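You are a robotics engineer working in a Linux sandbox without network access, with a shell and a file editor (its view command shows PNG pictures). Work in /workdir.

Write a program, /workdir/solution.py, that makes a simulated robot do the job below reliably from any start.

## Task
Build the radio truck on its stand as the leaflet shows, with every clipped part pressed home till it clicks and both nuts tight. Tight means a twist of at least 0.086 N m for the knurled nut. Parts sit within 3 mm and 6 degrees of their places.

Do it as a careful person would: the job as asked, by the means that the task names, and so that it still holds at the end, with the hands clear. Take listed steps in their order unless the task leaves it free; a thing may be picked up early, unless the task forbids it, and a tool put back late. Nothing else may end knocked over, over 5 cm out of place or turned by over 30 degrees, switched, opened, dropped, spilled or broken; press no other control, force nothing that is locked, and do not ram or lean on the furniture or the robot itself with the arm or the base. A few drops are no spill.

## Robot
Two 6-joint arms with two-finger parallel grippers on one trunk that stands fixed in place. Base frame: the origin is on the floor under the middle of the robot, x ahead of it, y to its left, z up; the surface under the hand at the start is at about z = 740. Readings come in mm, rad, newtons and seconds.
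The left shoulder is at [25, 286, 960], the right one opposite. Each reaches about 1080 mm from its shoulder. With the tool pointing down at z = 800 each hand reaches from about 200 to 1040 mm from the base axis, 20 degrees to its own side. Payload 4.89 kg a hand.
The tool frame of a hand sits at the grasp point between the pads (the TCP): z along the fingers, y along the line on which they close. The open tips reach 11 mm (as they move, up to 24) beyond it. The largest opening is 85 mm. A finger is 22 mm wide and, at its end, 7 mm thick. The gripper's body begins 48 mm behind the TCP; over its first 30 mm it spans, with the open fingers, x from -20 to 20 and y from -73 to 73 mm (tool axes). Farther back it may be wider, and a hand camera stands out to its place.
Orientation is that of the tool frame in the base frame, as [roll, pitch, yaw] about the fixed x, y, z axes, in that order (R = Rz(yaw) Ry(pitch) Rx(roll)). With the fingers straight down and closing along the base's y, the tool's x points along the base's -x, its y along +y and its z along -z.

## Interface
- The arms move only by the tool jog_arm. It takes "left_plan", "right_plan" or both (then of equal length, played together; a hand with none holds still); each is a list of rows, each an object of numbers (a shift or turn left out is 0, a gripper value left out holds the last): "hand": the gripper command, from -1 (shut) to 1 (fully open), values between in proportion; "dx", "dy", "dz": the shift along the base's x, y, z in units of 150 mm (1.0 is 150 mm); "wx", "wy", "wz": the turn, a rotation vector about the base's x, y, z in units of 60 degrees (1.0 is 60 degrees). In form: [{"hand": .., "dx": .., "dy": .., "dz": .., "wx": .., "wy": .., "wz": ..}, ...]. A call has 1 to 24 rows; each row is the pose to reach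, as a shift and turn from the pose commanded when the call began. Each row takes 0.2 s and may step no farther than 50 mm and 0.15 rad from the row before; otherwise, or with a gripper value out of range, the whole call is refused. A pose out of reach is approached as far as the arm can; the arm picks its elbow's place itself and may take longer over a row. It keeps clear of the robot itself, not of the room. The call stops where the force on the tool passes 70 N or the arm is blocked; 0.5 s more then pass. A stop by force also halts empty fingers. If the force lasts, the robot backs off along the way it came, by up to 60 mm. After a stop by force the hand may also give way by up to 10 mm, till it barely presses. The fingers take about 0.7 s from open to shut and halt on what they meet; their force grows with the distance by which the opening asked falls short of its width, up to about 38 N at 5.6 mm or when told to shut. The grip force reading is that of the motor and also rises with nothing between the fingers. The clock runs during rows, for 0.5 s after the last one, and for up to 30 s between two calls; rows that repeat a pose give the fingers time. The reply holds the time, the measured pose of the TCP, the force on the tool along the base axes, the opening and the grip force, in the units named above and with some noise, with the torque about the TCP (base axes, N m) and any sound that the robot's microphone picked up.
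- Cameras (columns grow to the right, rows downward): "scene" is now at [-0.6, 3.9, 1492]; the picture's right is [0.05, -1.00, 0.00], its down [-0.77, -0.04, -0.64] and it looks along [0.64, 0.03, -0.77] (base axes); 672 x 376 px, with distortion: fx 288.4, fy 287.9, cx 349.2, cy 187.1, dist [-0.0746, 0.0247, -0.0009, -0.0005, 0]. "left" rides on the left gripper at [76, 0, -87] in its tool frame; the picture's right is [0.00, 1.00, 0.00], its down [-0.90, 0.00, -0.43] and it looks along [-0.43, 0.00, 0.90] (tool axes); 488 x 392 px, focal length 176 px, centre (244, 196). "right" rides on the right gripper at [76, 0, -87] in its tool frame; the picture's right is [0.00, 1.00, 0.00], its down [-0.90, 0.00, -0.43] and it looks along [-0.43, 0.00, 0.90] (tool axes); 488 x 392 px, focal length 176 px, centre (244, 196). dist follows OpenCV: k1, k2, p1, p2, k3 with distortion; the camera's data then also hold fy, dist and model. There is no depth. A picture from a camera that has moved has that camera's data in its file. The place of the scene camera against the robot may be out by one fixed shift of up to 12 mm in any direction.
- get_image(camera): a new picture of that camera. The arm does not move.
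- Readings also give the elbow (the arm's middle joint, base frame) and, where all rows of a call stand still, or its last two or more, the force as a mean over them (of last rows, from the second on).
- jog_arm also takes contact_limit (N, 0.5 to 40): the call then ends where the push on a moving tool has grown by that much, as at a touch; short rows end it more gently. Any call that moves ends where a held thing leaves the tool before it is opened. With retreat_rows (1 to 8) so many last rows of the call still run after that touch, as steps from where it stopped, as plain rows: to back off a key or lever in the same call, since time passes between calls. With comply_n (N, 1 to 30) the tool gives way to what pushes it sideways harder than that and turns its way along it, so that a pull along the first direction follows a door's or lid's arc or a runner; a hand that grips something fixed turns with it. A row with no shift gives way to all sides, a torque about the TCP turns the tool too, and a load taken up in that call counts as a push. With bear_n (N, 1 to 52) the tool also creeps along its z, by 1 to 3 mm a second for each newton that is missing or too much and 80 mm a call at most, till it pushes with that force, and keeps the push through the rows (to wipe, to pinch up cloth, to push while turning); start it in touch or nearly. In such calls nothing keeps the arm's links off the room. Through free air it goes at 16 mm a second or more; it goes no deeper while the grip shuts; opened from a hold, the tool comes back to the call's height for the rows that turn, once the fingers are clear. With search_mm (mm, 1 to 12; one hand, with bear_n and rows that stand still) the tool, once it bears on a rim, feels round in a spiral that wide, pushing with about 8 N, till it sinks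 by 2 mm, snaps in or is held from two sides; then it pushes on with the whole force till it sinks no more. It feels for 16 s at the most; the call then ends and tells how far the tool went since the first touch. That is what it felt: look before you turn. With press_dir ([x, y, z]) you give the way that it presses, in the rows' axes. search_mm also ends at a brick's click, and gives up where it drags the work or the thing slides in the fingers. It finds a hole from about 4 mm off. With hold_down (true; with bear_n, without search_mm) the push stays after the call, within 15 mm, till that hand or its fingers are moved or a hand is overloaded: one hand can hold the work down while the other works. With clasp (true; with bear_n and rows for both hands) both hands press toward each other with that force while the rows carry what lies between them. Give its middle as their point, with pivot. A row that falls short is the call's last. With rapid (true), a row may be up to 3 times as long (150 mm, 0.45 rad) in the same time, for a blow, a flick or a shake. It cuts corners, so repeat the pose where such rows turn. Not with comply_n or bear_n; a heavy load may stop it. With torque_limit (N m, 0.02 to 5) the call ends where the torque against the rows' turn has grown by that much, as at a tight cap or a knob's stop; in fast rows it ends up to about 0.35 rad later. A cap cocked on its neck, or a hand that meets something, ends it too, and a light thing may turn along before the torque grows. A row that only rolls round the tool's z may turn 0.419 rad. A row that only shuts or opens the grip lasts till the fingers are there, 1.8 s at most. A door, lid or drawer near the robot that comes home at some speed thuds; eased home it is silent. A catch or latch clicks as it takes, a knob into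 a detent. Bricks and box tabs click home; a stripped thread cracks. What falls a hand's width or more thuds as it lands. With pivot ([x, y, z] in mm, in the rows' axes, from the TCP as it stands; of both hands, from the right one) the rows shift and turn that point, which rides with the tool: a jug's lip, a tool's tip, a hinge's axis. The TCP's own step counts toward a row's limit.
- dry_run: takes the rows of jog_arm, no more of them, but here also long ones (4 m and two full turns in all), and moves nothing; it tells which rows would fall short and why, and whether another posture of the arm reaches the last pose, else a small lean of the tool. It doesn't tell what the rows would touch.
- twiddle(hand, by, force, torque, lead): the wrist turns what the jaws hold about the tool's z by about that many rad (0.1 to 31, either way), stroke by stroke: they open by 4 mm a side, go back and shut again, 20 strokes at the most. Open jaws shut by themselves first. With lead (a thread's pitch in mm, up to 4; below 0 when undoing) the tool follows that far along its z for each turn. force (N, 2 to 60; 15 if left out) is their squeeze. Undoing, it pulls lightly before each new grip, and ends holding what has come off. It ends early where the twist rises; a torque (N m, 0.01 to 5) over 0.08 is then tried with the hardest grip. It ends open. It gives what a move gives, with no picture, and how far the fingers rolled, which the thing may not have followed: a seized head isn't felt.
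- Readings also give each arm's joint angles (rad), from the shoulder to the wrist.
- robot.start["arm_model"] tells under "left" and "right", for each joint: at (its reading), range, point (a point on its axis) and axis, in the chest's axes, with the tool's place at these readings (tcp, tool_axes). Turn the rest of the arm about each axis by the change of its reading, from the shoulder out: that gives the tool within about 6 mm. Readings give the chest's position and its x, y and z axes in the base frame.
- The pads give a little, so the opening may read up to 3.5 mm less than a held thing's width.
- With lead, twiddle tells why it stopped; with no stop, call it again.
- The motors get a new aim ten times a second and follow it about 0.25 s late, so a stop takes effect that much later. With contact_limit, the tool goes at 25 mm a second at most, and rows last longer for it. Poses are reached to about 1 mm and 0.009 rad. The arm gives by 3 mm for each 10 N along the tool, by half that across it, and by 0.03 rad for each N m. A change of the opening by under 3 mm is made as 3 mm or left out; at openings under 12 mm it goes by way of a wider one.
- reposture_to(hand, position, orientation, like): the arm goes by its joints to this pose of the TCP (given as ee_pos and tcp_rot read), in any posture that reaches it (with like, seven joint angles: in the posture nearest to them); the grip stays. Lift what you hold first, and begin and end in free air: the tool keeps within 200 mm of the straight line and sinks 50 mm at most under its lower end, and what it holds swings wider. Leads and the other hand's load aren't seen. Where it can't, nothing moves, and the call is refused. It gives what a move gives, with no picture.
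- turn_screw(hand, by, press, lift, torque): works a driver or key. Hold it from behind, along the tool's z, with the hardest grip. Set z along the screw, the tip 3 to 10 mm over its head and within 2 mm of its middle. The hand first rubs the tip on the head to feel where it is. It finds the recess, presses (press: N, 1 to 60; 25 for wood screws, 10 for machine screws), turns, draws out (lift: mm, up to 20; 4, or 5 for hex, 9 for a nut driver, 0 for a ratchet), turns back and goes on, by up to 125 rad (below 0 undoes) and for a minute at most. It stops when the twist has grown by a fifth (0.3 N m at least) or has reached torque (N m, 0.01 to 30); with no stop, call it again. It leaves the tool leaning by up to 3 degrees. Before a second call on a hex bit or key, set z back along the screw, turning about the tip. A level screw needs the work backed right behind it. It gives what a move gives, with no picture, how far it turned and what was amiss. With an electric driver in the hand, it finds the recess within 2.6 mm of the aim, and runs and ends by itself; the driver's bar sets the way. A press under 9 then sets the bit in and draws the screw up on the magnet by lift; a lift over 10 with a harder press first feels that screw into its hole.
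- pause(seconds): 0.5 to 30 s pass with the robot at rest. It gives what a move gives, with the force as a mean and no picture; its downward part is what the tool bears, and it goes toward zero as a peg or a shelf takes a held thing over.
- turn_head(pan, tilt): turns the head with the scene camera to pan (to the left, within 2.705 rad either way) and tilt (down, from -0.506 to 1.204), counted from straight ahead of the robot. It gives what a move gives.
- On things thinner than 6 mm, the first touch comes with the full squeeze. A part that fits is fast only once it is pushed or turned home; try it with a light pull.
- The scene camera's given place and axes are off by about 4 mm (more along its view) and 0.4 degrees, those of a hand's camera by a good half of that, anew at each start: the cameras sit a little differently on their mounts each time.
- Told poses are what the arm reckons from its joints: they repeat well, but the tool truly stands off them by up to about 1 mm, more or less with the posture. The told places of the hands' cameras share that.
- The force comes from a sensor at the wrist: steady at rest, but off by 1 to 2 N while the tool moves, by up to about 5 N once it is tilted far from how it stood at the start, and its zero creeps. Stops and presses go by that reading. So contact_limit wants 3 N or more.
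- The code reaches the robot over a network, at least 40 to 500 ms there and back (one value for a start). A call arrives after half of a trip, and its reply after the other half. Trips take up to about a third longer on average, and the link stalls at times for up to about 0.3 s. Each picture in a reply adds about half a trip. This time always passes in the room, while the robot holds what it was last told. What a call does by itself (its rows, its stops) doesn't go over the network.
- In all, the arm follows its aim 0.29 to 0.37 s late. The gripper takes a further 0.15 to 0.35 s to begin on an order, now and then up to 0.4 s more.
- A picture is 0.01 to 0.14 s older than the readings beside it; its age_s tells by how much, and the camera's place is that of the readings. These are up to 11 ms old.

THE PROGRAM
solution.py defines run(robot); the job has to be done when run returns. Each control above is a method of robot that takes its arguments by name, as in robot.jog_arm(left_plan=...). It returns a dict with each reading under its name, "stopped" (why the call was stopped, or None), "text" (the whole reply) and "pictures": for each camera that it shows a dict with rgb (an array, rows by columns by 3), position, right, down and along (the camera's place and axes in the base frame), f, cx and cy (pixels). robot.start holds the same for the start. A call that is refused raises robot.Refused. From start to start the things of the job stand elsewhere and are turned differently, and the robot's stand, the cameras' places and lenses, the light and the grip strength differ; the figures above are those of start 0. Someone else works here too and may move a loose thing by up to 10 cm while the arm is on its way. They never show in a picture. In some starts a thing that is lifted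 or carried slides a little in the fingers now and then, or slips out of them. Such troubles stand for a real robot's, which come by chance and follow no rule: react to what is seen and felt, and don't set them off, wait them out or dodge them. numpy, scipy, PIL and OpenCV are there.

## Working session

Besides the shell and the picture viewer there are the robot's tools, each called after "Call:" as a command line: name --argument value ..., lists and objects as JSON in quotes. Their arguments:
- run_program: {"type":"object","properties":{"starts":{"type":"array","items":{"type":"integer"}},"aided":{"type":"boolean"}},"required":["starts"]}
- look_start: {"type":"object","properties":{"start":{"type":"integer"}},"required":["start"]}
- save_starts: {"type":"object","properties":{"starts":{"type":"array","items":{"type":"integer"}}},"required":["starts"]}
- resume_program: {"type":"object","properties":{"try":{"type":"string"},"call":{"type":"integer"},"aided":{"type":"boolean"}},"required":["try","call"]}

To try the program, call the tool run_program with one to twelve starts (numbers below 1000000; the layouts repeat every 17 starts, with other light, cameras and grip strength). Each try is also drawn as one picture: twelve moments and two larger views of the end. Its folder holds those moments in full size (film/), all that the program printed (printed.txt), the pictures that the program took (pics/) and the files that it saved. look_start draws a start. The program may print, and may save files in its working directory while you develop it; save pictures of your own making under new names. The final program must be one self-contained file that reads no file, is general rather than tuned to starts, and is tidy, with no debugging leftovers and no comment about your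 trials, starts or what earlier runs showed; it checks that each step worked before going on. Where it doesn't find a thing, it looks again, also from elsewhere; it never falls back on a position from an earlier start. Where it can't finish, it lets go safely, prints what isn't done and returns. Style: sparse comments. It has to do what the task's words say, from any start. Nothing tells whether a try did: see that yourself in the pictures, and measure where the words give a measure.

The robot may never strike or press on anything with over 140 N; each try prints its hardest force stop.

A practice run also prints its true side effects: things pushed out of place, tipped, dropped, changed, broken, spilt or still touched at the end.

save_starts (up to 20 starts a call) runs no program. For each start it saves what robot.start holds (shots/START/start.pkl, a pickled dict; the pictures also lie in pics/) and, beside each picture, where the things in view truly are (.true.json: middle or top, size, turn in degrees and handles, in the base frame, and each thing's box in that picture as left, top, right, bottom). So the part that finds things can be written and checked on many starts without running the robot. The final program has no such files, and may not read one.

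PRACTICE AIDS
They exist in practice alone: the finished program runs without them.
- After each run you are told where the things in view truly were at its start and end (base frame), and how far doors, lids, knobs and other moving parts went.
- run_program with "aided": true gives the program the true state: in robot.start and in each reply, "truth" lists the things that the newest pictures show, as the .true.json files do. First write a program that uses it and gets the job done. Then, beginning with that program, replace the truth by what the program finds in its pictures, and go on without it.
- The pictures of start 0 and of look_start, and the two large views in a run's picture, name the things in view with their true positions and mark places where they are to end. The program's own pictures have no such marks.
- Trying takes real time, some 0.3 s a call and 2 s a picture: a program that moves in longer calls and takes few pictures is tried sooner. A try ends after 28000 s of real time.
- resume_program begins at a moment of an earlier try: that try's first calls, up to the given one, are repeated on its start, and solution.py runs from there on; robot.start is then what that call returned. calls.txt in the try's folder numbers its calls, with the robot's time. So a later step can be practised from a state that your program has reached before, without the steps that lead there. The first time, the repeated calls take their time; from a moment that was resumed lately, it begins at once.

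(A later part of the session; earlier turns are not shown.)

```bash
cd /workdir; ls; wc -l src/*.py dev/*.py tools/*; cat tools/build.py
```

```text
dev
pics
runs
shots
solution.py
src
start0
tools
v
   212 src/a_geometry.py
   138 src/b1_models.py
    29 src/b2_gripper.py
    36 src/b3_bench.py
    74 src/b4_parts.py
   286 src/c_vision.py
   146 src/d_arm.py
   163 src/e_scene.py
   145 src/g_find.py
   193 src/h_grasp.py
   186 src/i_look.py
   357 src/j_build.py
    20 dev/e1.py
    13 dev/e2.py
    13 dev/e3.py
    26 dev/e4.py
     5 dev/full.py
     3 dev/peek.py
    53 dev/rec.py
    11 dev/survey.py
    18 dev/wall.py
    29 dev/x.py
    49 tools/ba.py
     6 tools/build.py
    12 tools/d7.py
     8 tools/ed.py
    68 tools/fit0.py
    21 tools/geo.py
    12 tools/hist.py
    57 tools/lib.py
     8 tools/m.py
    18 tools/mock.py
     4 tools/n.sh
    43 tools/ortho.py
    48 tools/x0.py
  2510 total
import sys,glob
parts=[open(f).read() for f in sorted(glob.glob('/workdir/src/[a-y]*.py'))]
if len(sys.argv)>1: parts+=[open('/workdir/dev/rec.py').read()]+[open(f'/workdir/dev/{n}.py').read() for n in sys.argv[1:]]
else: parts.append(open('/workdir/src/z_run.py').read())
open('/workdir/solution.py','w').write(''.join(parts))
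compile(''.join(parts),'solution.py','exec')
```

```bash
cd /workdir; cat src/a*.py src/d_arm.py
```

```text
"""Builds the radio truck on its stand, part by part, in the order of the leaflet."""
import collections
import dataclasses
import functools
import itertools

import cv2
import numpy as np
from scipy.spatial import ConvexHull
from scipy.spatial.transform import Rotation

cv2.setNumThreads(1)

# ---------------------------------------------------------------- poses (4 x 4, mm)

EX, EY, EZ = np.eye(3)
RANDOM = np.random.default_rng(0)


def unit(v):
    return v / (np.linalg.norm(v, axis=-1, keepdims=True) + 1e-12)


def rotation(vector):
    return Rotation.from_rotvec(vector).as_matrix()


def rotvec(matrix):
    return Rotation.from_matrix(matrix).as_rotvec()


def pose(position=(0, 0, 0), axes=np.eye(3)):
    result = np.eye(4)
    result[:3, :3], result[:3, 3] = axes, position
    return result


def shift(x=0.0, y=0.0, z=0.0):
    return pose((x, y, z))


def turn(axis, degrees):
    return pose(axes=rotation(np.radians(degrees) * np.asarray(axis, float)))


def inverse(p):
    return pose(-p[:3, 3] @ p[:3, :3], p[:3, :3].T)


def apply(p, points):
    return points @ p[:3, :3].T + p[:3, 3]


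def nudged(p, step):
    """The pose shifted by step[:3] and turned about its own origin by step[3:]."""
    return pose(p[:3, 3] + step[:3], rotation(step[3:6]) @ p[:3, :3])


def difference(a, b):
    return np.r_[a[:3, 3] - b[:3, 3], rotvec(a[:3, :3] @ b[:3, :3].T)]


def distance(a, b):
    return float(np.linalg.norm(a[:3, 3] - b[:3, 3]))


def angle(u, v):
    return float(np.degrees(np.arccos(np.clip(unit(u) @ unit(v), -1, 1))))


def swing(u, v):
    """The shortest rotation that takes direction u to direction v."""
    axis = np.cross(u, v)
    if np.linalg.norm(axis) < 1e-6:
        axis = np.cross(u, EX if abs(u[0]) < 0.9 else EY)
    return rotation(unit(axis) * np.radians(angle(u, v)))


# ---------------------------------------------------------------- solids made of convex pieces

WOOD, BLACK, GREY, WHITE, RED, ORANGE, YELLOW, GREEN, BLUE, PURPLE, METAL, ANY, HOLE = range(13)


def box(x, y, z, colour):
    spans = [(-s, s) if np.isscalar(s) else s for s in (x, y, z)]
    return np.array(list(itertools.product(*spans)), float), colour


def rod(axis, at, profile, colour, sides=20):
    """A convex turned piece along an axis; the profile lists (height, radius)."""
    a = (np.arange(sides) + 0.5) * 2 * np.pi / sides
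    rings = [np.c_[at[0] + r * np.cos(a), at[1] + r * np.sin(a), np.full(sides, h)] for h, r in profile]
    return np.vstack(rings)[:, {'x': [2, 0, 1], 'y': [0, 2, 1], 'z': [0, 1, 2]}[axis]], colour


def tube(axis, at, span, radius, colour, sides=20):
    return rod(axis, at, [(span[0], radius), (span[1], radius)], colour, sides)


def slab(half_x, half_y, radius, z, colour):
    a = np.radians(np.linspace(0, 90, 5))
    corner = np.c_[half_x - radius + radius * np.cos(a), half_y - radius + radius * np.sin(a)]
    return np.array([(sx * x, sy * y, h) for x, y in corner for sx in (-1, 1) for sy in (-1, 1) for h in z]), colour


def hull(points, colour):
    return np.array(points, float), colour


class Solid:
    def __init__(self, pieces, spacing=2.0):
        self.pieces = pieces
        self.corners = np.vstack([points for points, _ in pieces])
        self.low, self.high = self.corners.min(0), self.corners.max(0)
        self.middle = (self.low + self.high) / 2
        self.radius = float(np.linalg.norm(self.corners - self.middle, axis=1).max())
        planes, owners, samples = [], [], []
        for index, (points, _) in enumerate(pieces):
            shell = ConvexHull(points)
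            faces, face_of = np.unique(shell.equations.round(4) + 0.0, axis=0, return_inverse=True)
            planes.append(faces)
            owners += [index] * len(faces)
            for i, k in zip(*np.nonzero(face_of[shell.neighbors] > face_of[:, None])):
                a, b = points[np.delete(shell.simplices[i], k)]
                length = np.linalg.norm(b - a)
                count = max(1, round(length / spacing))
                common = np.r_[(b - a) / length, faces[face_of[i], :3], faces[face_of[shell.neighbors[i, k]], :3], length / count]
                samples.append(np.c_[a + np.outer((np.arange(count) + 0.5) / count, b - a), np.tile(common, (count, 1))])
        self.planes = np.vstack(planes).astype(np.float32)
        self.owners = np.array(owners)
        self.first = np.searchsorted(self.owners, np.arange(len(pieces) + 1))
        self.colours = np.array([colour for _, colour in pieces])[self.owners]
        self.bounds = np.array([(points.min(0), points.max(0)) for points, _ in pieces], np.float32)
        self.edges = np.vstack(samples)
        self.probes = np.vstack([self.corners, self.edges[:, :3]])
        self.sharp = (self.edges[:, 6:9] * self.edges[:, 9:12]).sum(1) < 0.8

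    def depth(self, points):
        """How far each point lies outside the solid (negative: inside)."""
        heights = self.planes[:, :3] @ points.T.astype(np.float32) + self.planes[:, 3:]
        return np.min([heights[a:b].max(0) for a, b in itertools.pairwise(self.first)], axis=0)

    def skin(self):
        """Points spread evenly over the surface, in random order: places, normals, colours, and the whole area."""
        shells = [ConvexHull(points) for points, _ in self.pieces]
        corners = np.vstack([shell.points[shell.simplices] for shell in shells])
        normals = np.vstack([shell.equations[:, :3] for shell in shells])
        colours = np.concatenate([[colour] * len(shell.simplices) for shell, (_, colour) in zip(shells, self.pieces)])
        areas = np.linalg.norm(np.cross(corners[:, 1] - corners[:, 0], corners[:, 2] - corners[:, 0]), axis=1) / 2
        which = RANDOM.choice(len(areas), 3000, p=areas / areas.sum())
        points = np.einsum('nk,nkd->nd', RANDOM.dirichlet((1, 1, 1), len(which)), corners[which])
        bare = self.depth(points + 0.1 * normals[which]) > 0.05
        points, which = points[bare], which[bare]
        order, apart = [0], np.full(len(points), np.inf)
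        marks = np.c_[points, normals[which] * 2]
        while len(order) < 500:
            apart = np.minimum(apart, np.linalg.norm(marks - marks[order[-1]], axis=1))
            order.append(int(apart.argmax()))
        return points[order].astype(np.float32), normals[which[order]].astype(np.float32), colours[which[order]], areas.sum() * bare.mean()

    def cast(self, origin, rays):
        """For each ray, the multiple of it at which it meets the solid, and the face met (-1: none)."""
        rays = rays.astype(np.float32)
        origin = np.broadcast_to(origin, rays.shape).astype(np.float32)
        reach, face = np.full(len(rays), np.inf, np.float32), np.full(len(rays), -1)
        scale = 1 / np.where(rays == 0, np.float32(1e-9), rays)
        ends = [(self.bounds[:, side, :, None] - origin.T) * scale.T for side in (0, 1)]
        near, far = np.minimum(*ends).max(1), np.maximum(*ends).min(1)
        for index, passes in enumerate((near <= far) & (far > 0)):
            which = np.nonzero(passes & (near[index] < reach))[0]
            if len(which):
                planes = self.planes[self.first[index]:self.first[index + 1]]
                slope = planes[:, :3] @ rays[which].T + np.float32(1e-12)
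                cut = -(planes[:, :3] @ origin[which].T + planes[:, 3:]) / slope
                entries = np.where(slope < 0, cut, -np.inf)
                entry = entries.max(0)
                met = (entry < np.where(slope > 0, cut, np.inf).min(0)) & (entry > 0) & (entry < reach[which])
                reach[which[met]], face[which[met]] = entry[met], self.first[index] + entries.argmax(0)[met]
        return reach, face

    def outline(self, eye, width):
        """Edge points seen from the eye: place, direction across, length, and the faces on either side."""
        sight = self.edges[:, :3] - eye
        front_a, front_b = (self.edges[:, 6:9] * sight).sum(1) < 0, (self.edges[:, 9:12] * sight).sum(1) < 0
        edges = self.edges[(front_a != front_b) | (self.sharp & front_a)]
        sight = edges[:, :3] - eye
        depth = np.linalg.norm(sight, axis=1)
        across = np.cross(sight / depth[:, None], edges[:, 3:6])
        length, across = edges[:, 12] * np.linalg.norm(across, axis=1), unit(across)
        reach, face = self.cast(eye, np.vstack([sight - width * across, sight + width * across]))
        gap, face = (np.minimum(reach, 9).reshape(2, -1) - 1) * depth, face.reshape(2, -1)
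        colour = np.where(face < 0, -1, self.colours[face])
        bent = (self.planes[face[0], :3] * self.planes[face[1], :3]).sum(1) < 0.8
        keep = (gap.min(0) > -1 - 6 * width) & (gap.min(0) < 1 + 6 * width)
        keep &= (colour[0] != colour[1]) | bent | (abs(gap[0] - gap[1]) > 6)
        flip = gap[0] > gap[1]
        across[flip], face[:, flip] = -across[flip], face[::-1, flip]
        return edges[keep, :3], across[keep], length[keep], face[:, keep]


def gap(first, first_pose, second, second_pose, within=15.0):
    """The clearance between two solids, where it is less than the given limit."""
    relative = inverse(second_pose) @ first_pose
    least = within
    if np.linalg.norm(apply(relative, first.middle) - second.middle) < first.radius + second.radius + within:
        for a, b, move in ((first, second, relative), (second, first, inverse(relative))):
            points = apply(move, a.probes)
            points = points[((points > b.low - least) & (points < b.high + least)).all(1)]
            if len(points):
                least = min(least, float(b.depth(points).min()))
    return least


# ---------------------------------------------------------------- the arms

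DOWN = turn(EY, 180)
WIDEST = 85.3


class Trouble(Exception):
    """A step did not go as planned; it can be tried anew."""


class Stuck(Exception):
    """The job cannot go on."""


# What a hand holds, where in the tool's frame, and how wide it is between the pads.
Load = collections.namedtuple('Load', 'thing held width')


class Arm:
    def __init__(self, robot, name, sounds):
        self.robot, self.name, self.sounds = robot, name, sounds
        self.side = 1 if name == 'left' else -1
        model = robot.start['arm_model'][name]
        chest = pose(robot.start['chest position'], np.transpose(robot.start['chest axes']))
        self.moving = [i for i, (low, high) in enumerate(model['range']) if high > low]
        self.zero, self.limits = np.array(model['at'])[self.moving], np.array(model['range'])[self.moving]
        self.points = apply(chest, np.array(model['point'])[self.moving])
        self.axes = unit(np.array(model['axis'])[self.moving] @ chest[:3, :3].T)
        self.home = chest @ pose(model['tcp'], Rotation.from_matrix(np.transpose(model['tool_axes'])).as_matrix())
        self.mount, self.load, self.lost = np.zeros(6), None, None
        self.read(robot.start)
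        self.aim = self.tool

    def read(self, reply):
        def reading(key):
            return np.array(reply[f'{self.name}_{key}'], float)

        self.tool = pose(reading('ee_pos'), Rotation.from_euler('xyz', reading('tcp_rot')).as_matrix())
        self.joints, self.force = reading('joint angles')[self.moving], reading('wrist_force')
        self.opening, self.stopped = float(reading('opening')), reply['stopped']

    def ask(self, control, **arguments):
        try:
            reply = getattr(self.robot, control)(**arguments)
        except self.robot.Refused as refusal:
            raise Trouble(f'the robot refused a move: {refusal}') from refusal
        self.read(reply)
        self.sounds.update(sound for line in reply['text'].splitlines() if line.startswith('heard') for sound in ('snap', 'pop') if sound in line)
        return reply

    def chain(self, joints):
        """The tool's pose and the joints' points and axes."""
        moved, points, axes = np.eye(4), [], []
        for point, axis, turned in zip(self.points, self.axes, rotation(self.axes * (joints - self.zero)[:, None])):
            points.append(apply(moved, point))
            axes.append(moved[:3, :3] @ axis)
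            moved = moved @ pose(point - turned @ point, turned)
        return moved @ self.home, np.array(points), np.array(axes)

    def solve(self, goal, joints=None):
        """The joint angles for a pose of the tool, with the arm's posture kept; None where there are none."""
        joints = (self.zero if joints is None else joints).copy()
        for _ in range(25):
            tool, points, axes = self.chain(joints)
            twist = (swing(tool[:3, 2], goal[:3, 2]) @ tool[:3, :3]).T @ goal[:3, :3]
            roll = np.arctan2(twist[1, 0], twist[0, 0])
            joints[5] += roll * (axes[5] @ tool[:3, 2])
            error = difference(goal, tool @ turn(EZ, np.degrees(roll)))
            if np.linalg.norm(error * (1, 1, 1, 300, 300, 300)) < 0.3:
                joints[5] = (joints[5] + np.pi) % (2 * np.pi) - np.pi
                inside = (joints > self.limits[:, 0] + 0.04).all() and (joints < self.limits[:, 1] - 0.04).all()
                return joints if inside and joints[2] > 0.3 and 0.4 < joints[4] < np.pi - 0.4 else None
            step = np.linalg.lstsq(np.c_[np.cross(axes, tool[:3, 3] - points), axes].T, error, rcond=None)[0]
            joints += step / max(1, abs(step).max() / 0.5)
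        return None

    def line(self, start, goal):
        """Poses along a straight line, turning the way that the joints allow."""
        first, last = self.solve(start), self.solve(goal)
        small = np.linalg.norm(difference(goal, start)[3:]) < 0.5
        if not small and (first is None or last is None):
            raise Trouble('a pose is out of reach')
        for count in itertools.count(max(1, int(np.ceil(distance(start, goal) / 45)))):
            shares = np.arange(1, count + 1) / count
            poses = [nudged(start, share * difference(goal, start)) for share in shares]
            if not small:
                for share, between in zip(shares[:-1], poses):
                    between[:3, :3] = self.chain(first + share * (last - first))[0][:3, :3]
            if max(np.linalg.norm(difference(a, b)[3:]) for a, b in itertools.pairwise([start] + poses)) < 0.14:
                return poses

    def follow(self, poses, opening=None, rest=0, **options):
        """Moves through the poses and stays at the last for some rows; returns why it stopped, if it did."""
        poses = poses + poses[-1:] * rest
        grip = {} if opening is None else {'hand': float(np.clip(2 * opening / WIDEST - 1, -1, 1))}
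        for first in range(0, len(poses), 24):
            steps = [difference(p, self.aim) / np.repeat((150, np.pi / 3), 3) for p in poses[first:first + 24]]
            rows = [dict(zip(('dx', 'dy', 'dz', 'wx', 'wy', 'wz'), step.tolist()), **grip) for step in steps]
            self.ask('jog_arm', **{f'{self.name}_plan': rows}, **options)
            self.aim = self.tool if self.stopped or 'bear_n' in options else poses[first:first + 24][-1]
            if distance(self.tool, self.aim) > 2 and not options: note('  off aim', difference(self.tool, self.aim) * [1, 1, 1, 57, 57, 57], self.force)
            if self.load and (self.opening < max(self.load.width - 4.5, 0.7 * self.load.width) or 'left the tool' in (self.stopped or '')):
                self.lost, self.load = self.load.thing, None
                raise Trouble(f'the {self.lost.kind} has slipped in the fingers')
            if self.stopped:
                break
        return self.stopped

    def move(self, goal, opening=None, rest=0, **options):
        return self.follow(self.line(self.aim, goal), opening, rest, **options)

    def rise(self, height):
        self.move(shift(z=height) @ self.aim, rest=1)
        self.aim = self.tool

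    def settle(self, goal):
        """In free air: steers the measured pose onto the goal."""
        self.move(goal, rest=1)
        error = difference(goal, self.tool)
        if np.linalg.norm(error[:3]) > 1.2 or np.linalg.norm(error[3:]) > 0.015:
            self.aim = self.tool
            self.move(goal, rest=1)
            note('settled', error * [1, 1, 1, 57, 57, 57], difference(self.tool, goal) * [1, 1, 1, 57, 57, 57])

    def bear(self, force, rest=4, **options):
        self.follow([self.aim], rest=rest, bear_n=force, press_dir=[0, 0, -1], **options)

    def grip(self, opening):
        self.follow([self.aim], opening)

    def look(self):
        return View(self.robot.get_image(camera=self.name)['pictures'][self.name], self.mount, self.tool, self.opening)


def upright(position, yaw=0.0, tilt=0.0):
    """The tool pointing down; a tilt leans it so that its camera comes lower and looks flatter."""
    return pose(position) @ turn(EZ, yaw) @ turn(EY, -tilt) @ DOWN


def viewpoint(target, yaw, tilt, height, aside=0):
    """The pose from which the camera, at this height above the target, sees it just beyond the fingers."""
    tool = upright((0, 0, 0), yaw, tilt)
    sight = tool[:3, :3] @ (-0.27, np.tan(np.radians(aside)), 1)
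    return pose(target + sight * height / sight[2] - apply(tool, CAMERA[:3, 3])) @ tool
```

```bash
cd /workdir; cat src/b*.py
```

```text
# ---------------------------------------------------------------- the kit; x to the truck's front, y to its left

BOTH = (-1, 1)
THIN = 0.15


def sided(span, side):
    return side * span[0], side * span[1]


def post(x, y, profile, colour=GREY):
    return rod('z', (x, y), profile, colour, 12)


def spot(x, y, z, radius, colour):
    return tube('z', (x, y), (z - THIN, z + THIN), radius, colour, 12)


def brackets(x, y, half_x, half_y, arm, height):
    pieces = []
    for end in BOTH:
        pieces.append(box(np.add(x, sided((half_x, half_x + 2), end)), (y - half_y - 2, y + half_y + 2), (0, height), GREY))
        pieces += [box(np.add(x, sided((half_x - arm, half_x), end)), np.add(y, sided((half_y, half_y + 2), side)), (0, height), GREY) for side in BOTH]
    return pieces


def chassis_pieces():
    pieces = [slab(138, 34, 10, (-2.6, 0), GREY), hull([(x, y, z) for x, y in ((110, -7), (110, 7), (118.5, 0)) for z in (0, THIN)], WHITE)]
    for side in BOTH:
        pieces.append(box((-76, 73), sided((31.4, 34), side), (0, 10.6), GREY))
        for x in (-88, 85):
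            pieces.append(box((x - 3.3, x + 3.3), sided((24, 34), side), (0, 11.4), GREY))
            pieces += [hull([(x + end * (7.65 + a * (4.35 - cut)), side * (29 + b * (5 - cut)), z)
                             for a in BOTH for b in BOTH for z, cut in ((0, 0), (25.5, 0), (27.5, 1.1))], GREY) for end in BOTH]
        pieces += [post(129 * end, 15 * side, [(0, 2.3), (9, 2.3)]) for end in BOTH]
    pieces += brackets(-8, 0, 31.6, 16.6, 14, 5) + brackets(55, 15, 13.6, 8.7, 6, 3) + brackets(55, -15.7, 12.1, 6.6, 5, 4)
    for x in (-106, 104):
        pieces += [post(x, 0, [(0, 4), (42, 4)]), post(x, 0, [(42, 2.5), (53, 2.5)])]
    for x in (-47, 31):
        pieces += [post(x, 0, [(0, 4), (18, 4)]), post(x, 0, [(18, 1.8), (33, 1.8)], ANY)]
    return pieces


def axle_pieces(outer, geared):
    pieces = [tube('y', (0, 0), (-35, 35), 2.8, ANY, 12), tube('y', (0, 0), (-12, 12), 4.8, BLACK, 12)]
    for side in BOTH:
        pieces += [rod('y', (0, 0), [(side * 39.3, 27), (side * 42, 29.6), (side * (outer - 3), 29.6), (side * outer, 27)], BLACK, 24),
                   tube('y', (0, 0), sided((39.1, outer + THIN), side), 18, ANY),
                   tube('y', (0, 0), sided((34.4, 39), side), 4.3, BLACK, 12)]
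    if geared:
        pieces.append(tube('y', (0, 0), (15, 21), 13, WHITE))
    return pieces


def motor_pieces():
    return [rod('y', (0, 0), [(-15.5, 12), (9.5, 12), (11, 10.5)], METAL), tube('y', (0, 0), (-20.5, -15.5), 12, RED),
            tube('y', (0, 0), (-21, -20.5), 11.5, ANY), tube('y', (0, 0), (11, 15), 1.2, ANY, 8), tube('y', (0, 0), (15, 21), 8.5, YELLOW)]


def keeper_pieces():
    pieces = [box(11.5, 34.5, (0, 2.5), BLUE), box(5, 16, (2.5, 11.5), BLUE)]
    for side in BOTH:
        pieces += [box(7, sided((32, 34.5), side), (-7, 0), BLUE), box(3, sided((24, 32), side), (-11.5, 0), BLUE)]
    return pieces


def servo_pieces():
    return [box(11.5, 6, (-15, 7), PURPLE), tube('z', (5.5, 0), (7, 11), 5.5, PURPLE), tube('z', (5.5, 0), (11, 13), 2.3, WHITE, 12),
            box((-8, 9), 2, (13, 14.7), WHITE)]


def receiver_pieces():
    return [box(13, 8, 8, GREEN)] + [box((x - 1, x + 1), 5.5, (8, 8 + THIN), HOLE) for x in (-8, -4, 4, 8)]


def battery_pieces():
    return [box(31, 16, 9, BLUE), box(27.5, 13, (9, 9 + THIN), WHITE)]


def strap_pieces():
    return [slab(46, 7, 5, (0, 3), BLACK), box(16, 3.5, (3, 13), BLACK)] + [spot(39 * side, 0, z, 2.5, ANY) for side in BOTH for z in (0, 3)]


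def nut_pieces():
    return [tube('z', (0, 0), (-6.3, 6.3), 7.8, RED)] + [spot(0, 0, 6.3 * side, 2.4, HOLE) for side in BOTH]


def bumper_pieces():
    return [slab(8.5, 29, 6, (-8, 8), ORANGE)] + [spot(0, 15 * side, 8 * end, 2.6, HOLE) for side in BOTH for end in BOTH]


def body_pieces():
    def pane(points, out):
        return hull([np.add(p, lift * np.array(out)) for p in points for lift in (-1, 0.3)], BLACK)

    cab = [(x, side * 28, z) for side in BOTH for x, z in ((-36, 0), (46, 0), (-32, 29), (22, 29))]
    pieces = [slab(118, 38, 14, (-24.5, 0), YELLOW), hull(cab, YELLOW), box((52, 92), 13, (0, 1.5), YELLOW),
              pane([(x, side * 26, z) for side in BOTH for x, z in ((42.5, 4.2), (24, 26.6))], (0.77, 0, 0.64)),
              box((118, 118.3), 13, (-17, -5), BLACK), post(66, 27, [(0, 4.5), (10, 4.5)], BLACK)]
    pieces += [spot(x, 0, 0, 2.9, BLACK) for x in (-106, 104)]
    for side in BOTH:
        pieces += [post(-76, 18 * side, [(0, 2), (7, 2)], YELLOW), post(4, 15 * side, [(29, 2), (36, 2)], YELLOW),
                   pane([(x, side * 28, z) for x, z in ((-24, 5), (38, 5), (20, 25), (-24, 25))], (0, side, 0)),
                   box(100, sided((38, 38.2), side), (-11, -8), BLACK)]
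    return pieces


def spoiler_pieces():
    pieces = [box(15, 44, (22, 25), RED), box((-15, -13), 44, (25, 31), RED)]
    for side in BOTH:
        pieces += [box(17, sided((44, 46), side), (19, 34), RED), post(0, 18 * side, [(0, 5), (22, 5)], RED)]
    return pieces


def lamp_bar_pieces():
    return [box(5.5, 25, 6, BLACK)] + [tube('x', (y, 0), (5.5, 6.5), 4, WHITE, 12) for y in (-18, -6, 6, 18)] + [
        spot(0, 15 * side, 6 * end, 2.4, HOLE) for side in BOTH for end in BOTH]


def stopper_pieces():
    return [rod('z', (0, 0), [(-6.7, 7), (4.9, 7), (6.1, 4), (6.7, 1)], BLACK), spot(0, 0, -6.7, 2.8, HOLE)]


def aerial_pieces():
    return [post(0, 0, [(0, 2), (13, 2)], BLACK), post(0, 0, [(13, 4.1), (29, 4.1)], BLACK), post(0, 0, [(29, 1.6), (118.5, 1.6)], ANY),
            post(0, 0, [(118.5, 2.5), (125, 2.5)], RED)]


SOLIDS = {
    'chassis': Solid(chassis_pieces(), 3),
    'geared axle': Solid(axle_pieces(64, True), 3),
    'plain axle': Solid(axle_pieces(58, False), 3),
    'motor': Solid(motor_pieces()), 'keeper': Solid(keeper_pieces()), 'servo': Solid(servo_pieces()), 'receiver': Solid(receiver_pieces()),
    'battery': Solid(battery_pieces()), 'strap': Solid(strap_pieces()), 'nut': Solid(nut_pieces()), 'bumper': Solid(bumper_pieces()),
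    'body': Solid(body_pieces(), 3), 'spoiler': Solid(spoiler_pieces()), 'lamp bar': Solid(lamp_bar_pieces()), 'stopper': Solid(stopper_pieces()), 'aerial': Solid(aerial_pieces()),
}


# ---------------------------------------------------------------- the gripper, in the tool frame

def finger_tip(opening):
    return np.sqrt(57.5 ** 2 - (opening / 2 - 5.65) ** 2) - 33


@functools.cache
def gripper(opening):
    def link(half_x, joints, side):
        ring = np.radians(np.arange(22.5, 360, 45))
        return hull([(x, side * (y + 6.3 * np.cos(a)), z + 6.3 * np.sin(a)) for x in (-half_x, half_x) for y, z in joints for a in ring], BLACK)

    pad, tip = opening / 2, finger_tip(opening)
    swung = 0.51 - np.arcsin((pad - 5.65) / 57.5)
    inner, outer, crank = (pad + 7.5, tip - 44.5), (pad + 25.5, tip - 51), (30.6 + 32 * np.cos(swung), -83.5 + 32 * np.sin(swung))
    pieces = []
    for side in BOTH:
        pieces += [box(11, sided((pad, pad + 7), side), (tip - 37.5, tip), BLACK),
                   hull([(x, side * (pad + y), tip - z) for x in (-7, 7) for y, z in ((7, 6), (13, 9), (14.5, 44), (7, 44))], BLACK),
                   link(13.5, (inner, outer), side), link(17, (inner, (13.2, -77.5)), side), link(16, (outer, crank), side)]
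    pieces += [hull([(a * x, b * y, z) for a in BOTH for b in BOTH for x, y, z in ((13, 21, -48), (18, 38, -66), (20, 42, -100))], BLACK),
               tube('z', (0, 0), (-200, -95), 40, BLACK, 12), box((-57, -36), 17, (-123, -84), BLACK),
               hull([(x, y, z) for y in (-16, 16) for x, z in ((38, -125), (38, -112), (62, -90), (90, -77), (100, -98), (70, -112))], BLACK)]
    return Solid(pieces, 6)


PADS = Solid([box((-11.3, 10.7), sided((42.6, 49.6), side), (-26.5, 10), BLACK) for side in BOTH], 1)


# ---------------------------------------------------------------- the workplace, seen from the chassis on its stand

TABLE, BOARD_TOP = -41.0, -27.0
BOARD_SPAN = np.array([(-449, -128), (449, 172)])


def easel(x, foot):
    return hull([(end, y, z) for end in x for y, z in ((foot, TABLE), (foot + 156, 230), (foot + 220, TABLE))], WHITE)


def room_solid(leaflet_span, leaflet_foot):
    return Solid([box((-900, 1500), (-900, 900), (-80, TABLE), WOOD), box((-900, -610), (-900, 900), (TABLE, 1200), GREY),
                  box((-900, 1500), (375, 900), (TABLE, 1200), GREY), box((295, 1500), (265, 400), (185, 255), WHITE),
                  easel(leaflet_span, leaflet_foot), easel((590, 1060), 158)], 40)


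def fixture_pieces():
    def block(x, y, height):
        return box(x, y, (BOARD_TOP, BOARD_TOP + height), WOOD)

    pieces = [box(*BOARD_SPAN.T, (TABLE, BOARD_TOP), WOOD), block((241, 270), (3, 31), 15)]
    pieces += [block((x - 3.5, x + 3.5), (32, 152), 3) for x in (-329, -290, -244, -205)]
    pieces += [block((-401, -366), (y - 3, y + 3), 12) for y in (25, 48)] + [block((x - 12, x + 12), (-68, -28), 10) for x in (-263, -205)]
    pieces += [block((383, 387), (y - 2, y + 2), 8) for y in (0, -36)]
    for side in BOTH:
        pieces += [block(sided((26, 50), side), 46, 23.6), block(sided((138.5, 150), side), 15, 31)]
        pieces += [block(sided((26, 50), side), sided((34.5, 46), end), 31) for end in BOTH]
    return pieces


FIXTURES = Solid(fixture_pieces(), 4)
NEIGHBOURS = Solid([box((485, 610), (-135, -65), (TABLE, 0), GREEN), box((488, 592), (-22, 22), (TABLE, -3), WHITE),
                    box((492, 558), (68, 108), (TABLE, 18), YELLOW)], 4)
LEAFLET = Solid([hull([(x, y + back, z - 36) for x in (-210, 210) for y, z in ((0, 0), (125, 216.5)) for back in (0, 3)], WHITE)], 8)


# ---------------------------------------------------------------- how each kind of part may lie, and where it is taken

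# A part looks the same after any of its turns; its ups are the directions in it that may point up at rest.
Kind = collections.namedtuple('Kind', 'colours turns ups pinches')
# The jaws close along the axis to the width; the fingertips go about so deep past the point. One with a cost is for moving only.
Pinch = collections.namedtuple('Pinch', 'axis width point depth cost', defaults=(0,))


def leaning(degrees):
    return np.cos(np.radians(degrees)) * EZ + np.sin(np.radians(degrees)) * EX


def turns(x=1, y=1, z=1):
    return np.array([turn(EX, 360 * i / x) @ turn(EY, 360 * j / y) @ turn(EZ, 360 * k / z) for i, j, k in np.ndindex(x, y, z)])


KINDS = {
    'body': Kind([YELLOW], turns(), [EZ], [Pinch(EY, 56, (0, 0, 18), 12)]),
    'geared axle': Kind([BLACK], turns(y=24), [EZ], [Pinch(EY, 24.7, (0, 51.6 * side, 20), 4) for side in BOTH]),
    'plain axle': Kind([BLACK], turns(y=24, z=2), [EZ], [Pinch(EY, 18.7, (0, 48.6 * side, 20), 4) for side in BOTH]),
    'spoiler': Kind([RED], turns(), [EZ, leaning(45), leaning(-45), -EZ],
                    [Pinch(EX, 30, (0, 0, 24), 8)] + [Pinch(EY, 2, (0, 45 * side, 28), 2, 1) for side in BOTH]),
    'battery': Kind([BLUE], turns(z=2), [EZ, EY, -EZ], [Pinch(EY, 32, (0, 0, 3), 6), Pinch(EX, 62, (0, 0, 0), 3, 3)]),
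    'keeper': Kind([BLUE], turns(z=2), [EZ, leaning(57), leaning(126), -EZ],
                   [Pinch(EY, 32, (0, 0, 7), 3), Pinch(EX, 10, (0, 0, 7), 3, 1), Pinch(EY, 69, (0, 0, -1), 4, 2)]),
    'bumper': Kind([ORANGE], turns(x=2, z=2), [EZ, EX], [Pinch(EY, 58, (0, 0, 2), 5), Pinch(EX, 17, (0, 0, 2), 5), Pinch(EZ, 16, (0, 0, 0), 3, 2)]),
    'servo': Kind([PURPLE], turns(), [EZ, EY, -EY, EX, -EX], [Pinch(EY, 12, (0, 0, -1), 7), Pinch(EX, 23, (0, 0, -3), 2, 1)]),
    'receiver': Kind([GREEN], turns(z=2), [EZ, EY, EX, -EZ],
                     [Pinch(EY, 16, (0, 0, 2), 2.7), Pinch(EX, 26, (0, 0, 0), 1, 2), Pinch(EZ, 16, (0, 0, 0), 1, 2)]),
    'motor': Kind([METAL, YELLOW], turns(y=24), [EZ, EY, -EY], [Pinch(EY, 42, (0, 0, 0), 5), Pinch(EX, 24, (0, -3, 0), 6, 2)]),
    'strap': Kind([BLACK], turns(z=2), [EZ, EY, -EZ], [Pinch(EY, 7, (0, 0, 8), 3.5), Pinch(EX, 32, (0, 0, 8), 2, 3)]),
    'lamp bar': Kind([BLACK], turns(x=2), [EZ, EX, -EX],
                     [Pinch(EY, 50, (0, 0, 1), 4), Pinch(EX, 12, (0.5, 0, 1), 4, 3), Pinch(EZ, 12, (0, 0, 0), 3, 2)]),
    'nut': Kind([RED], turns(x=2, z=24), [EZ, EX], [Pinch(EY, 15.6, (0, 0, 2), 3)]),
    'stopper': Kind([BLACK], turns(z=24), [EZ, EX], [Pinch(EY, 14, (0, 0, 2), 5)]),
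    'aerial': Kind([BLACK], turns(z=24), [EX], [Pinch(EY, 8.2, (0, 0, 23), 5)]),
}
AERIAL_HOLDER = shift(255.5, 17.3, -26)

# The leaflet's order: the part, its place on the chassis, how far it slides down into its seat, how far above the seat
# it may rest before it is pressed, and the force (N) with which a clipped part is pressed while it is still held.
@dataclasses.dataclass(eq=False)
class Step:
    kind: str
    seat: np.ndarray
    entry: float
    catch: float
    force: int = 0


DECK = 44.0
STEPS = [
    Step('motor', shift(-68, 0.7, 13), 14, 2.5),
    Step('geared axle', shift(-87.7, 0, 13.5), 18, 4),
    Step('plain axle', shift(85.3, 0, 13.5), 18, 4),
    Step('keeper', shift(-88, 0, 27.7), 13, 3.5, 26),
    Step('keeper', shift(85, 0, 27.7), 13, 3.5, 26),
    Step('receiver', shift(55, 15, 8), 6, 2.2, 20),
    Step('servo', shift(55, -15.7, 15), 6, 3, 20),
    Step('battery', shift(-8, 0, 9), 8, 2),
    Step('strap', shift(-8, 0, 18), 16, 3),
    Step('nut', shift(-47, 0, 27.5), 9, 2.5),
    Step('nut', shift(31, 0, 27.5), 9, 2.5),
    Step('bumper', shift(-129, 0, 8), 10, 4, 20),
    Step('bumper', shift(129, 0, 8), 10, 4, 20),
    Step('body', shift(0, 0, DECK), 30, 3),
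    Step('stopper', shift(-106, 0, DECK + 6.7), 10, 4.5, 11),
    Step('stopper', shift(104, 0, DECK + 6.7), 10, 4.5, 11),
    Step('aerial', shift(66, 27, DECK - 2), 12, 6, 20),
    Step('lamp bar', shift(4, 0, DECK + 35), 8, 4, 20),
    Step('spoiler', shift(-76, 0, DECK), 8, 4, 20),
]
```

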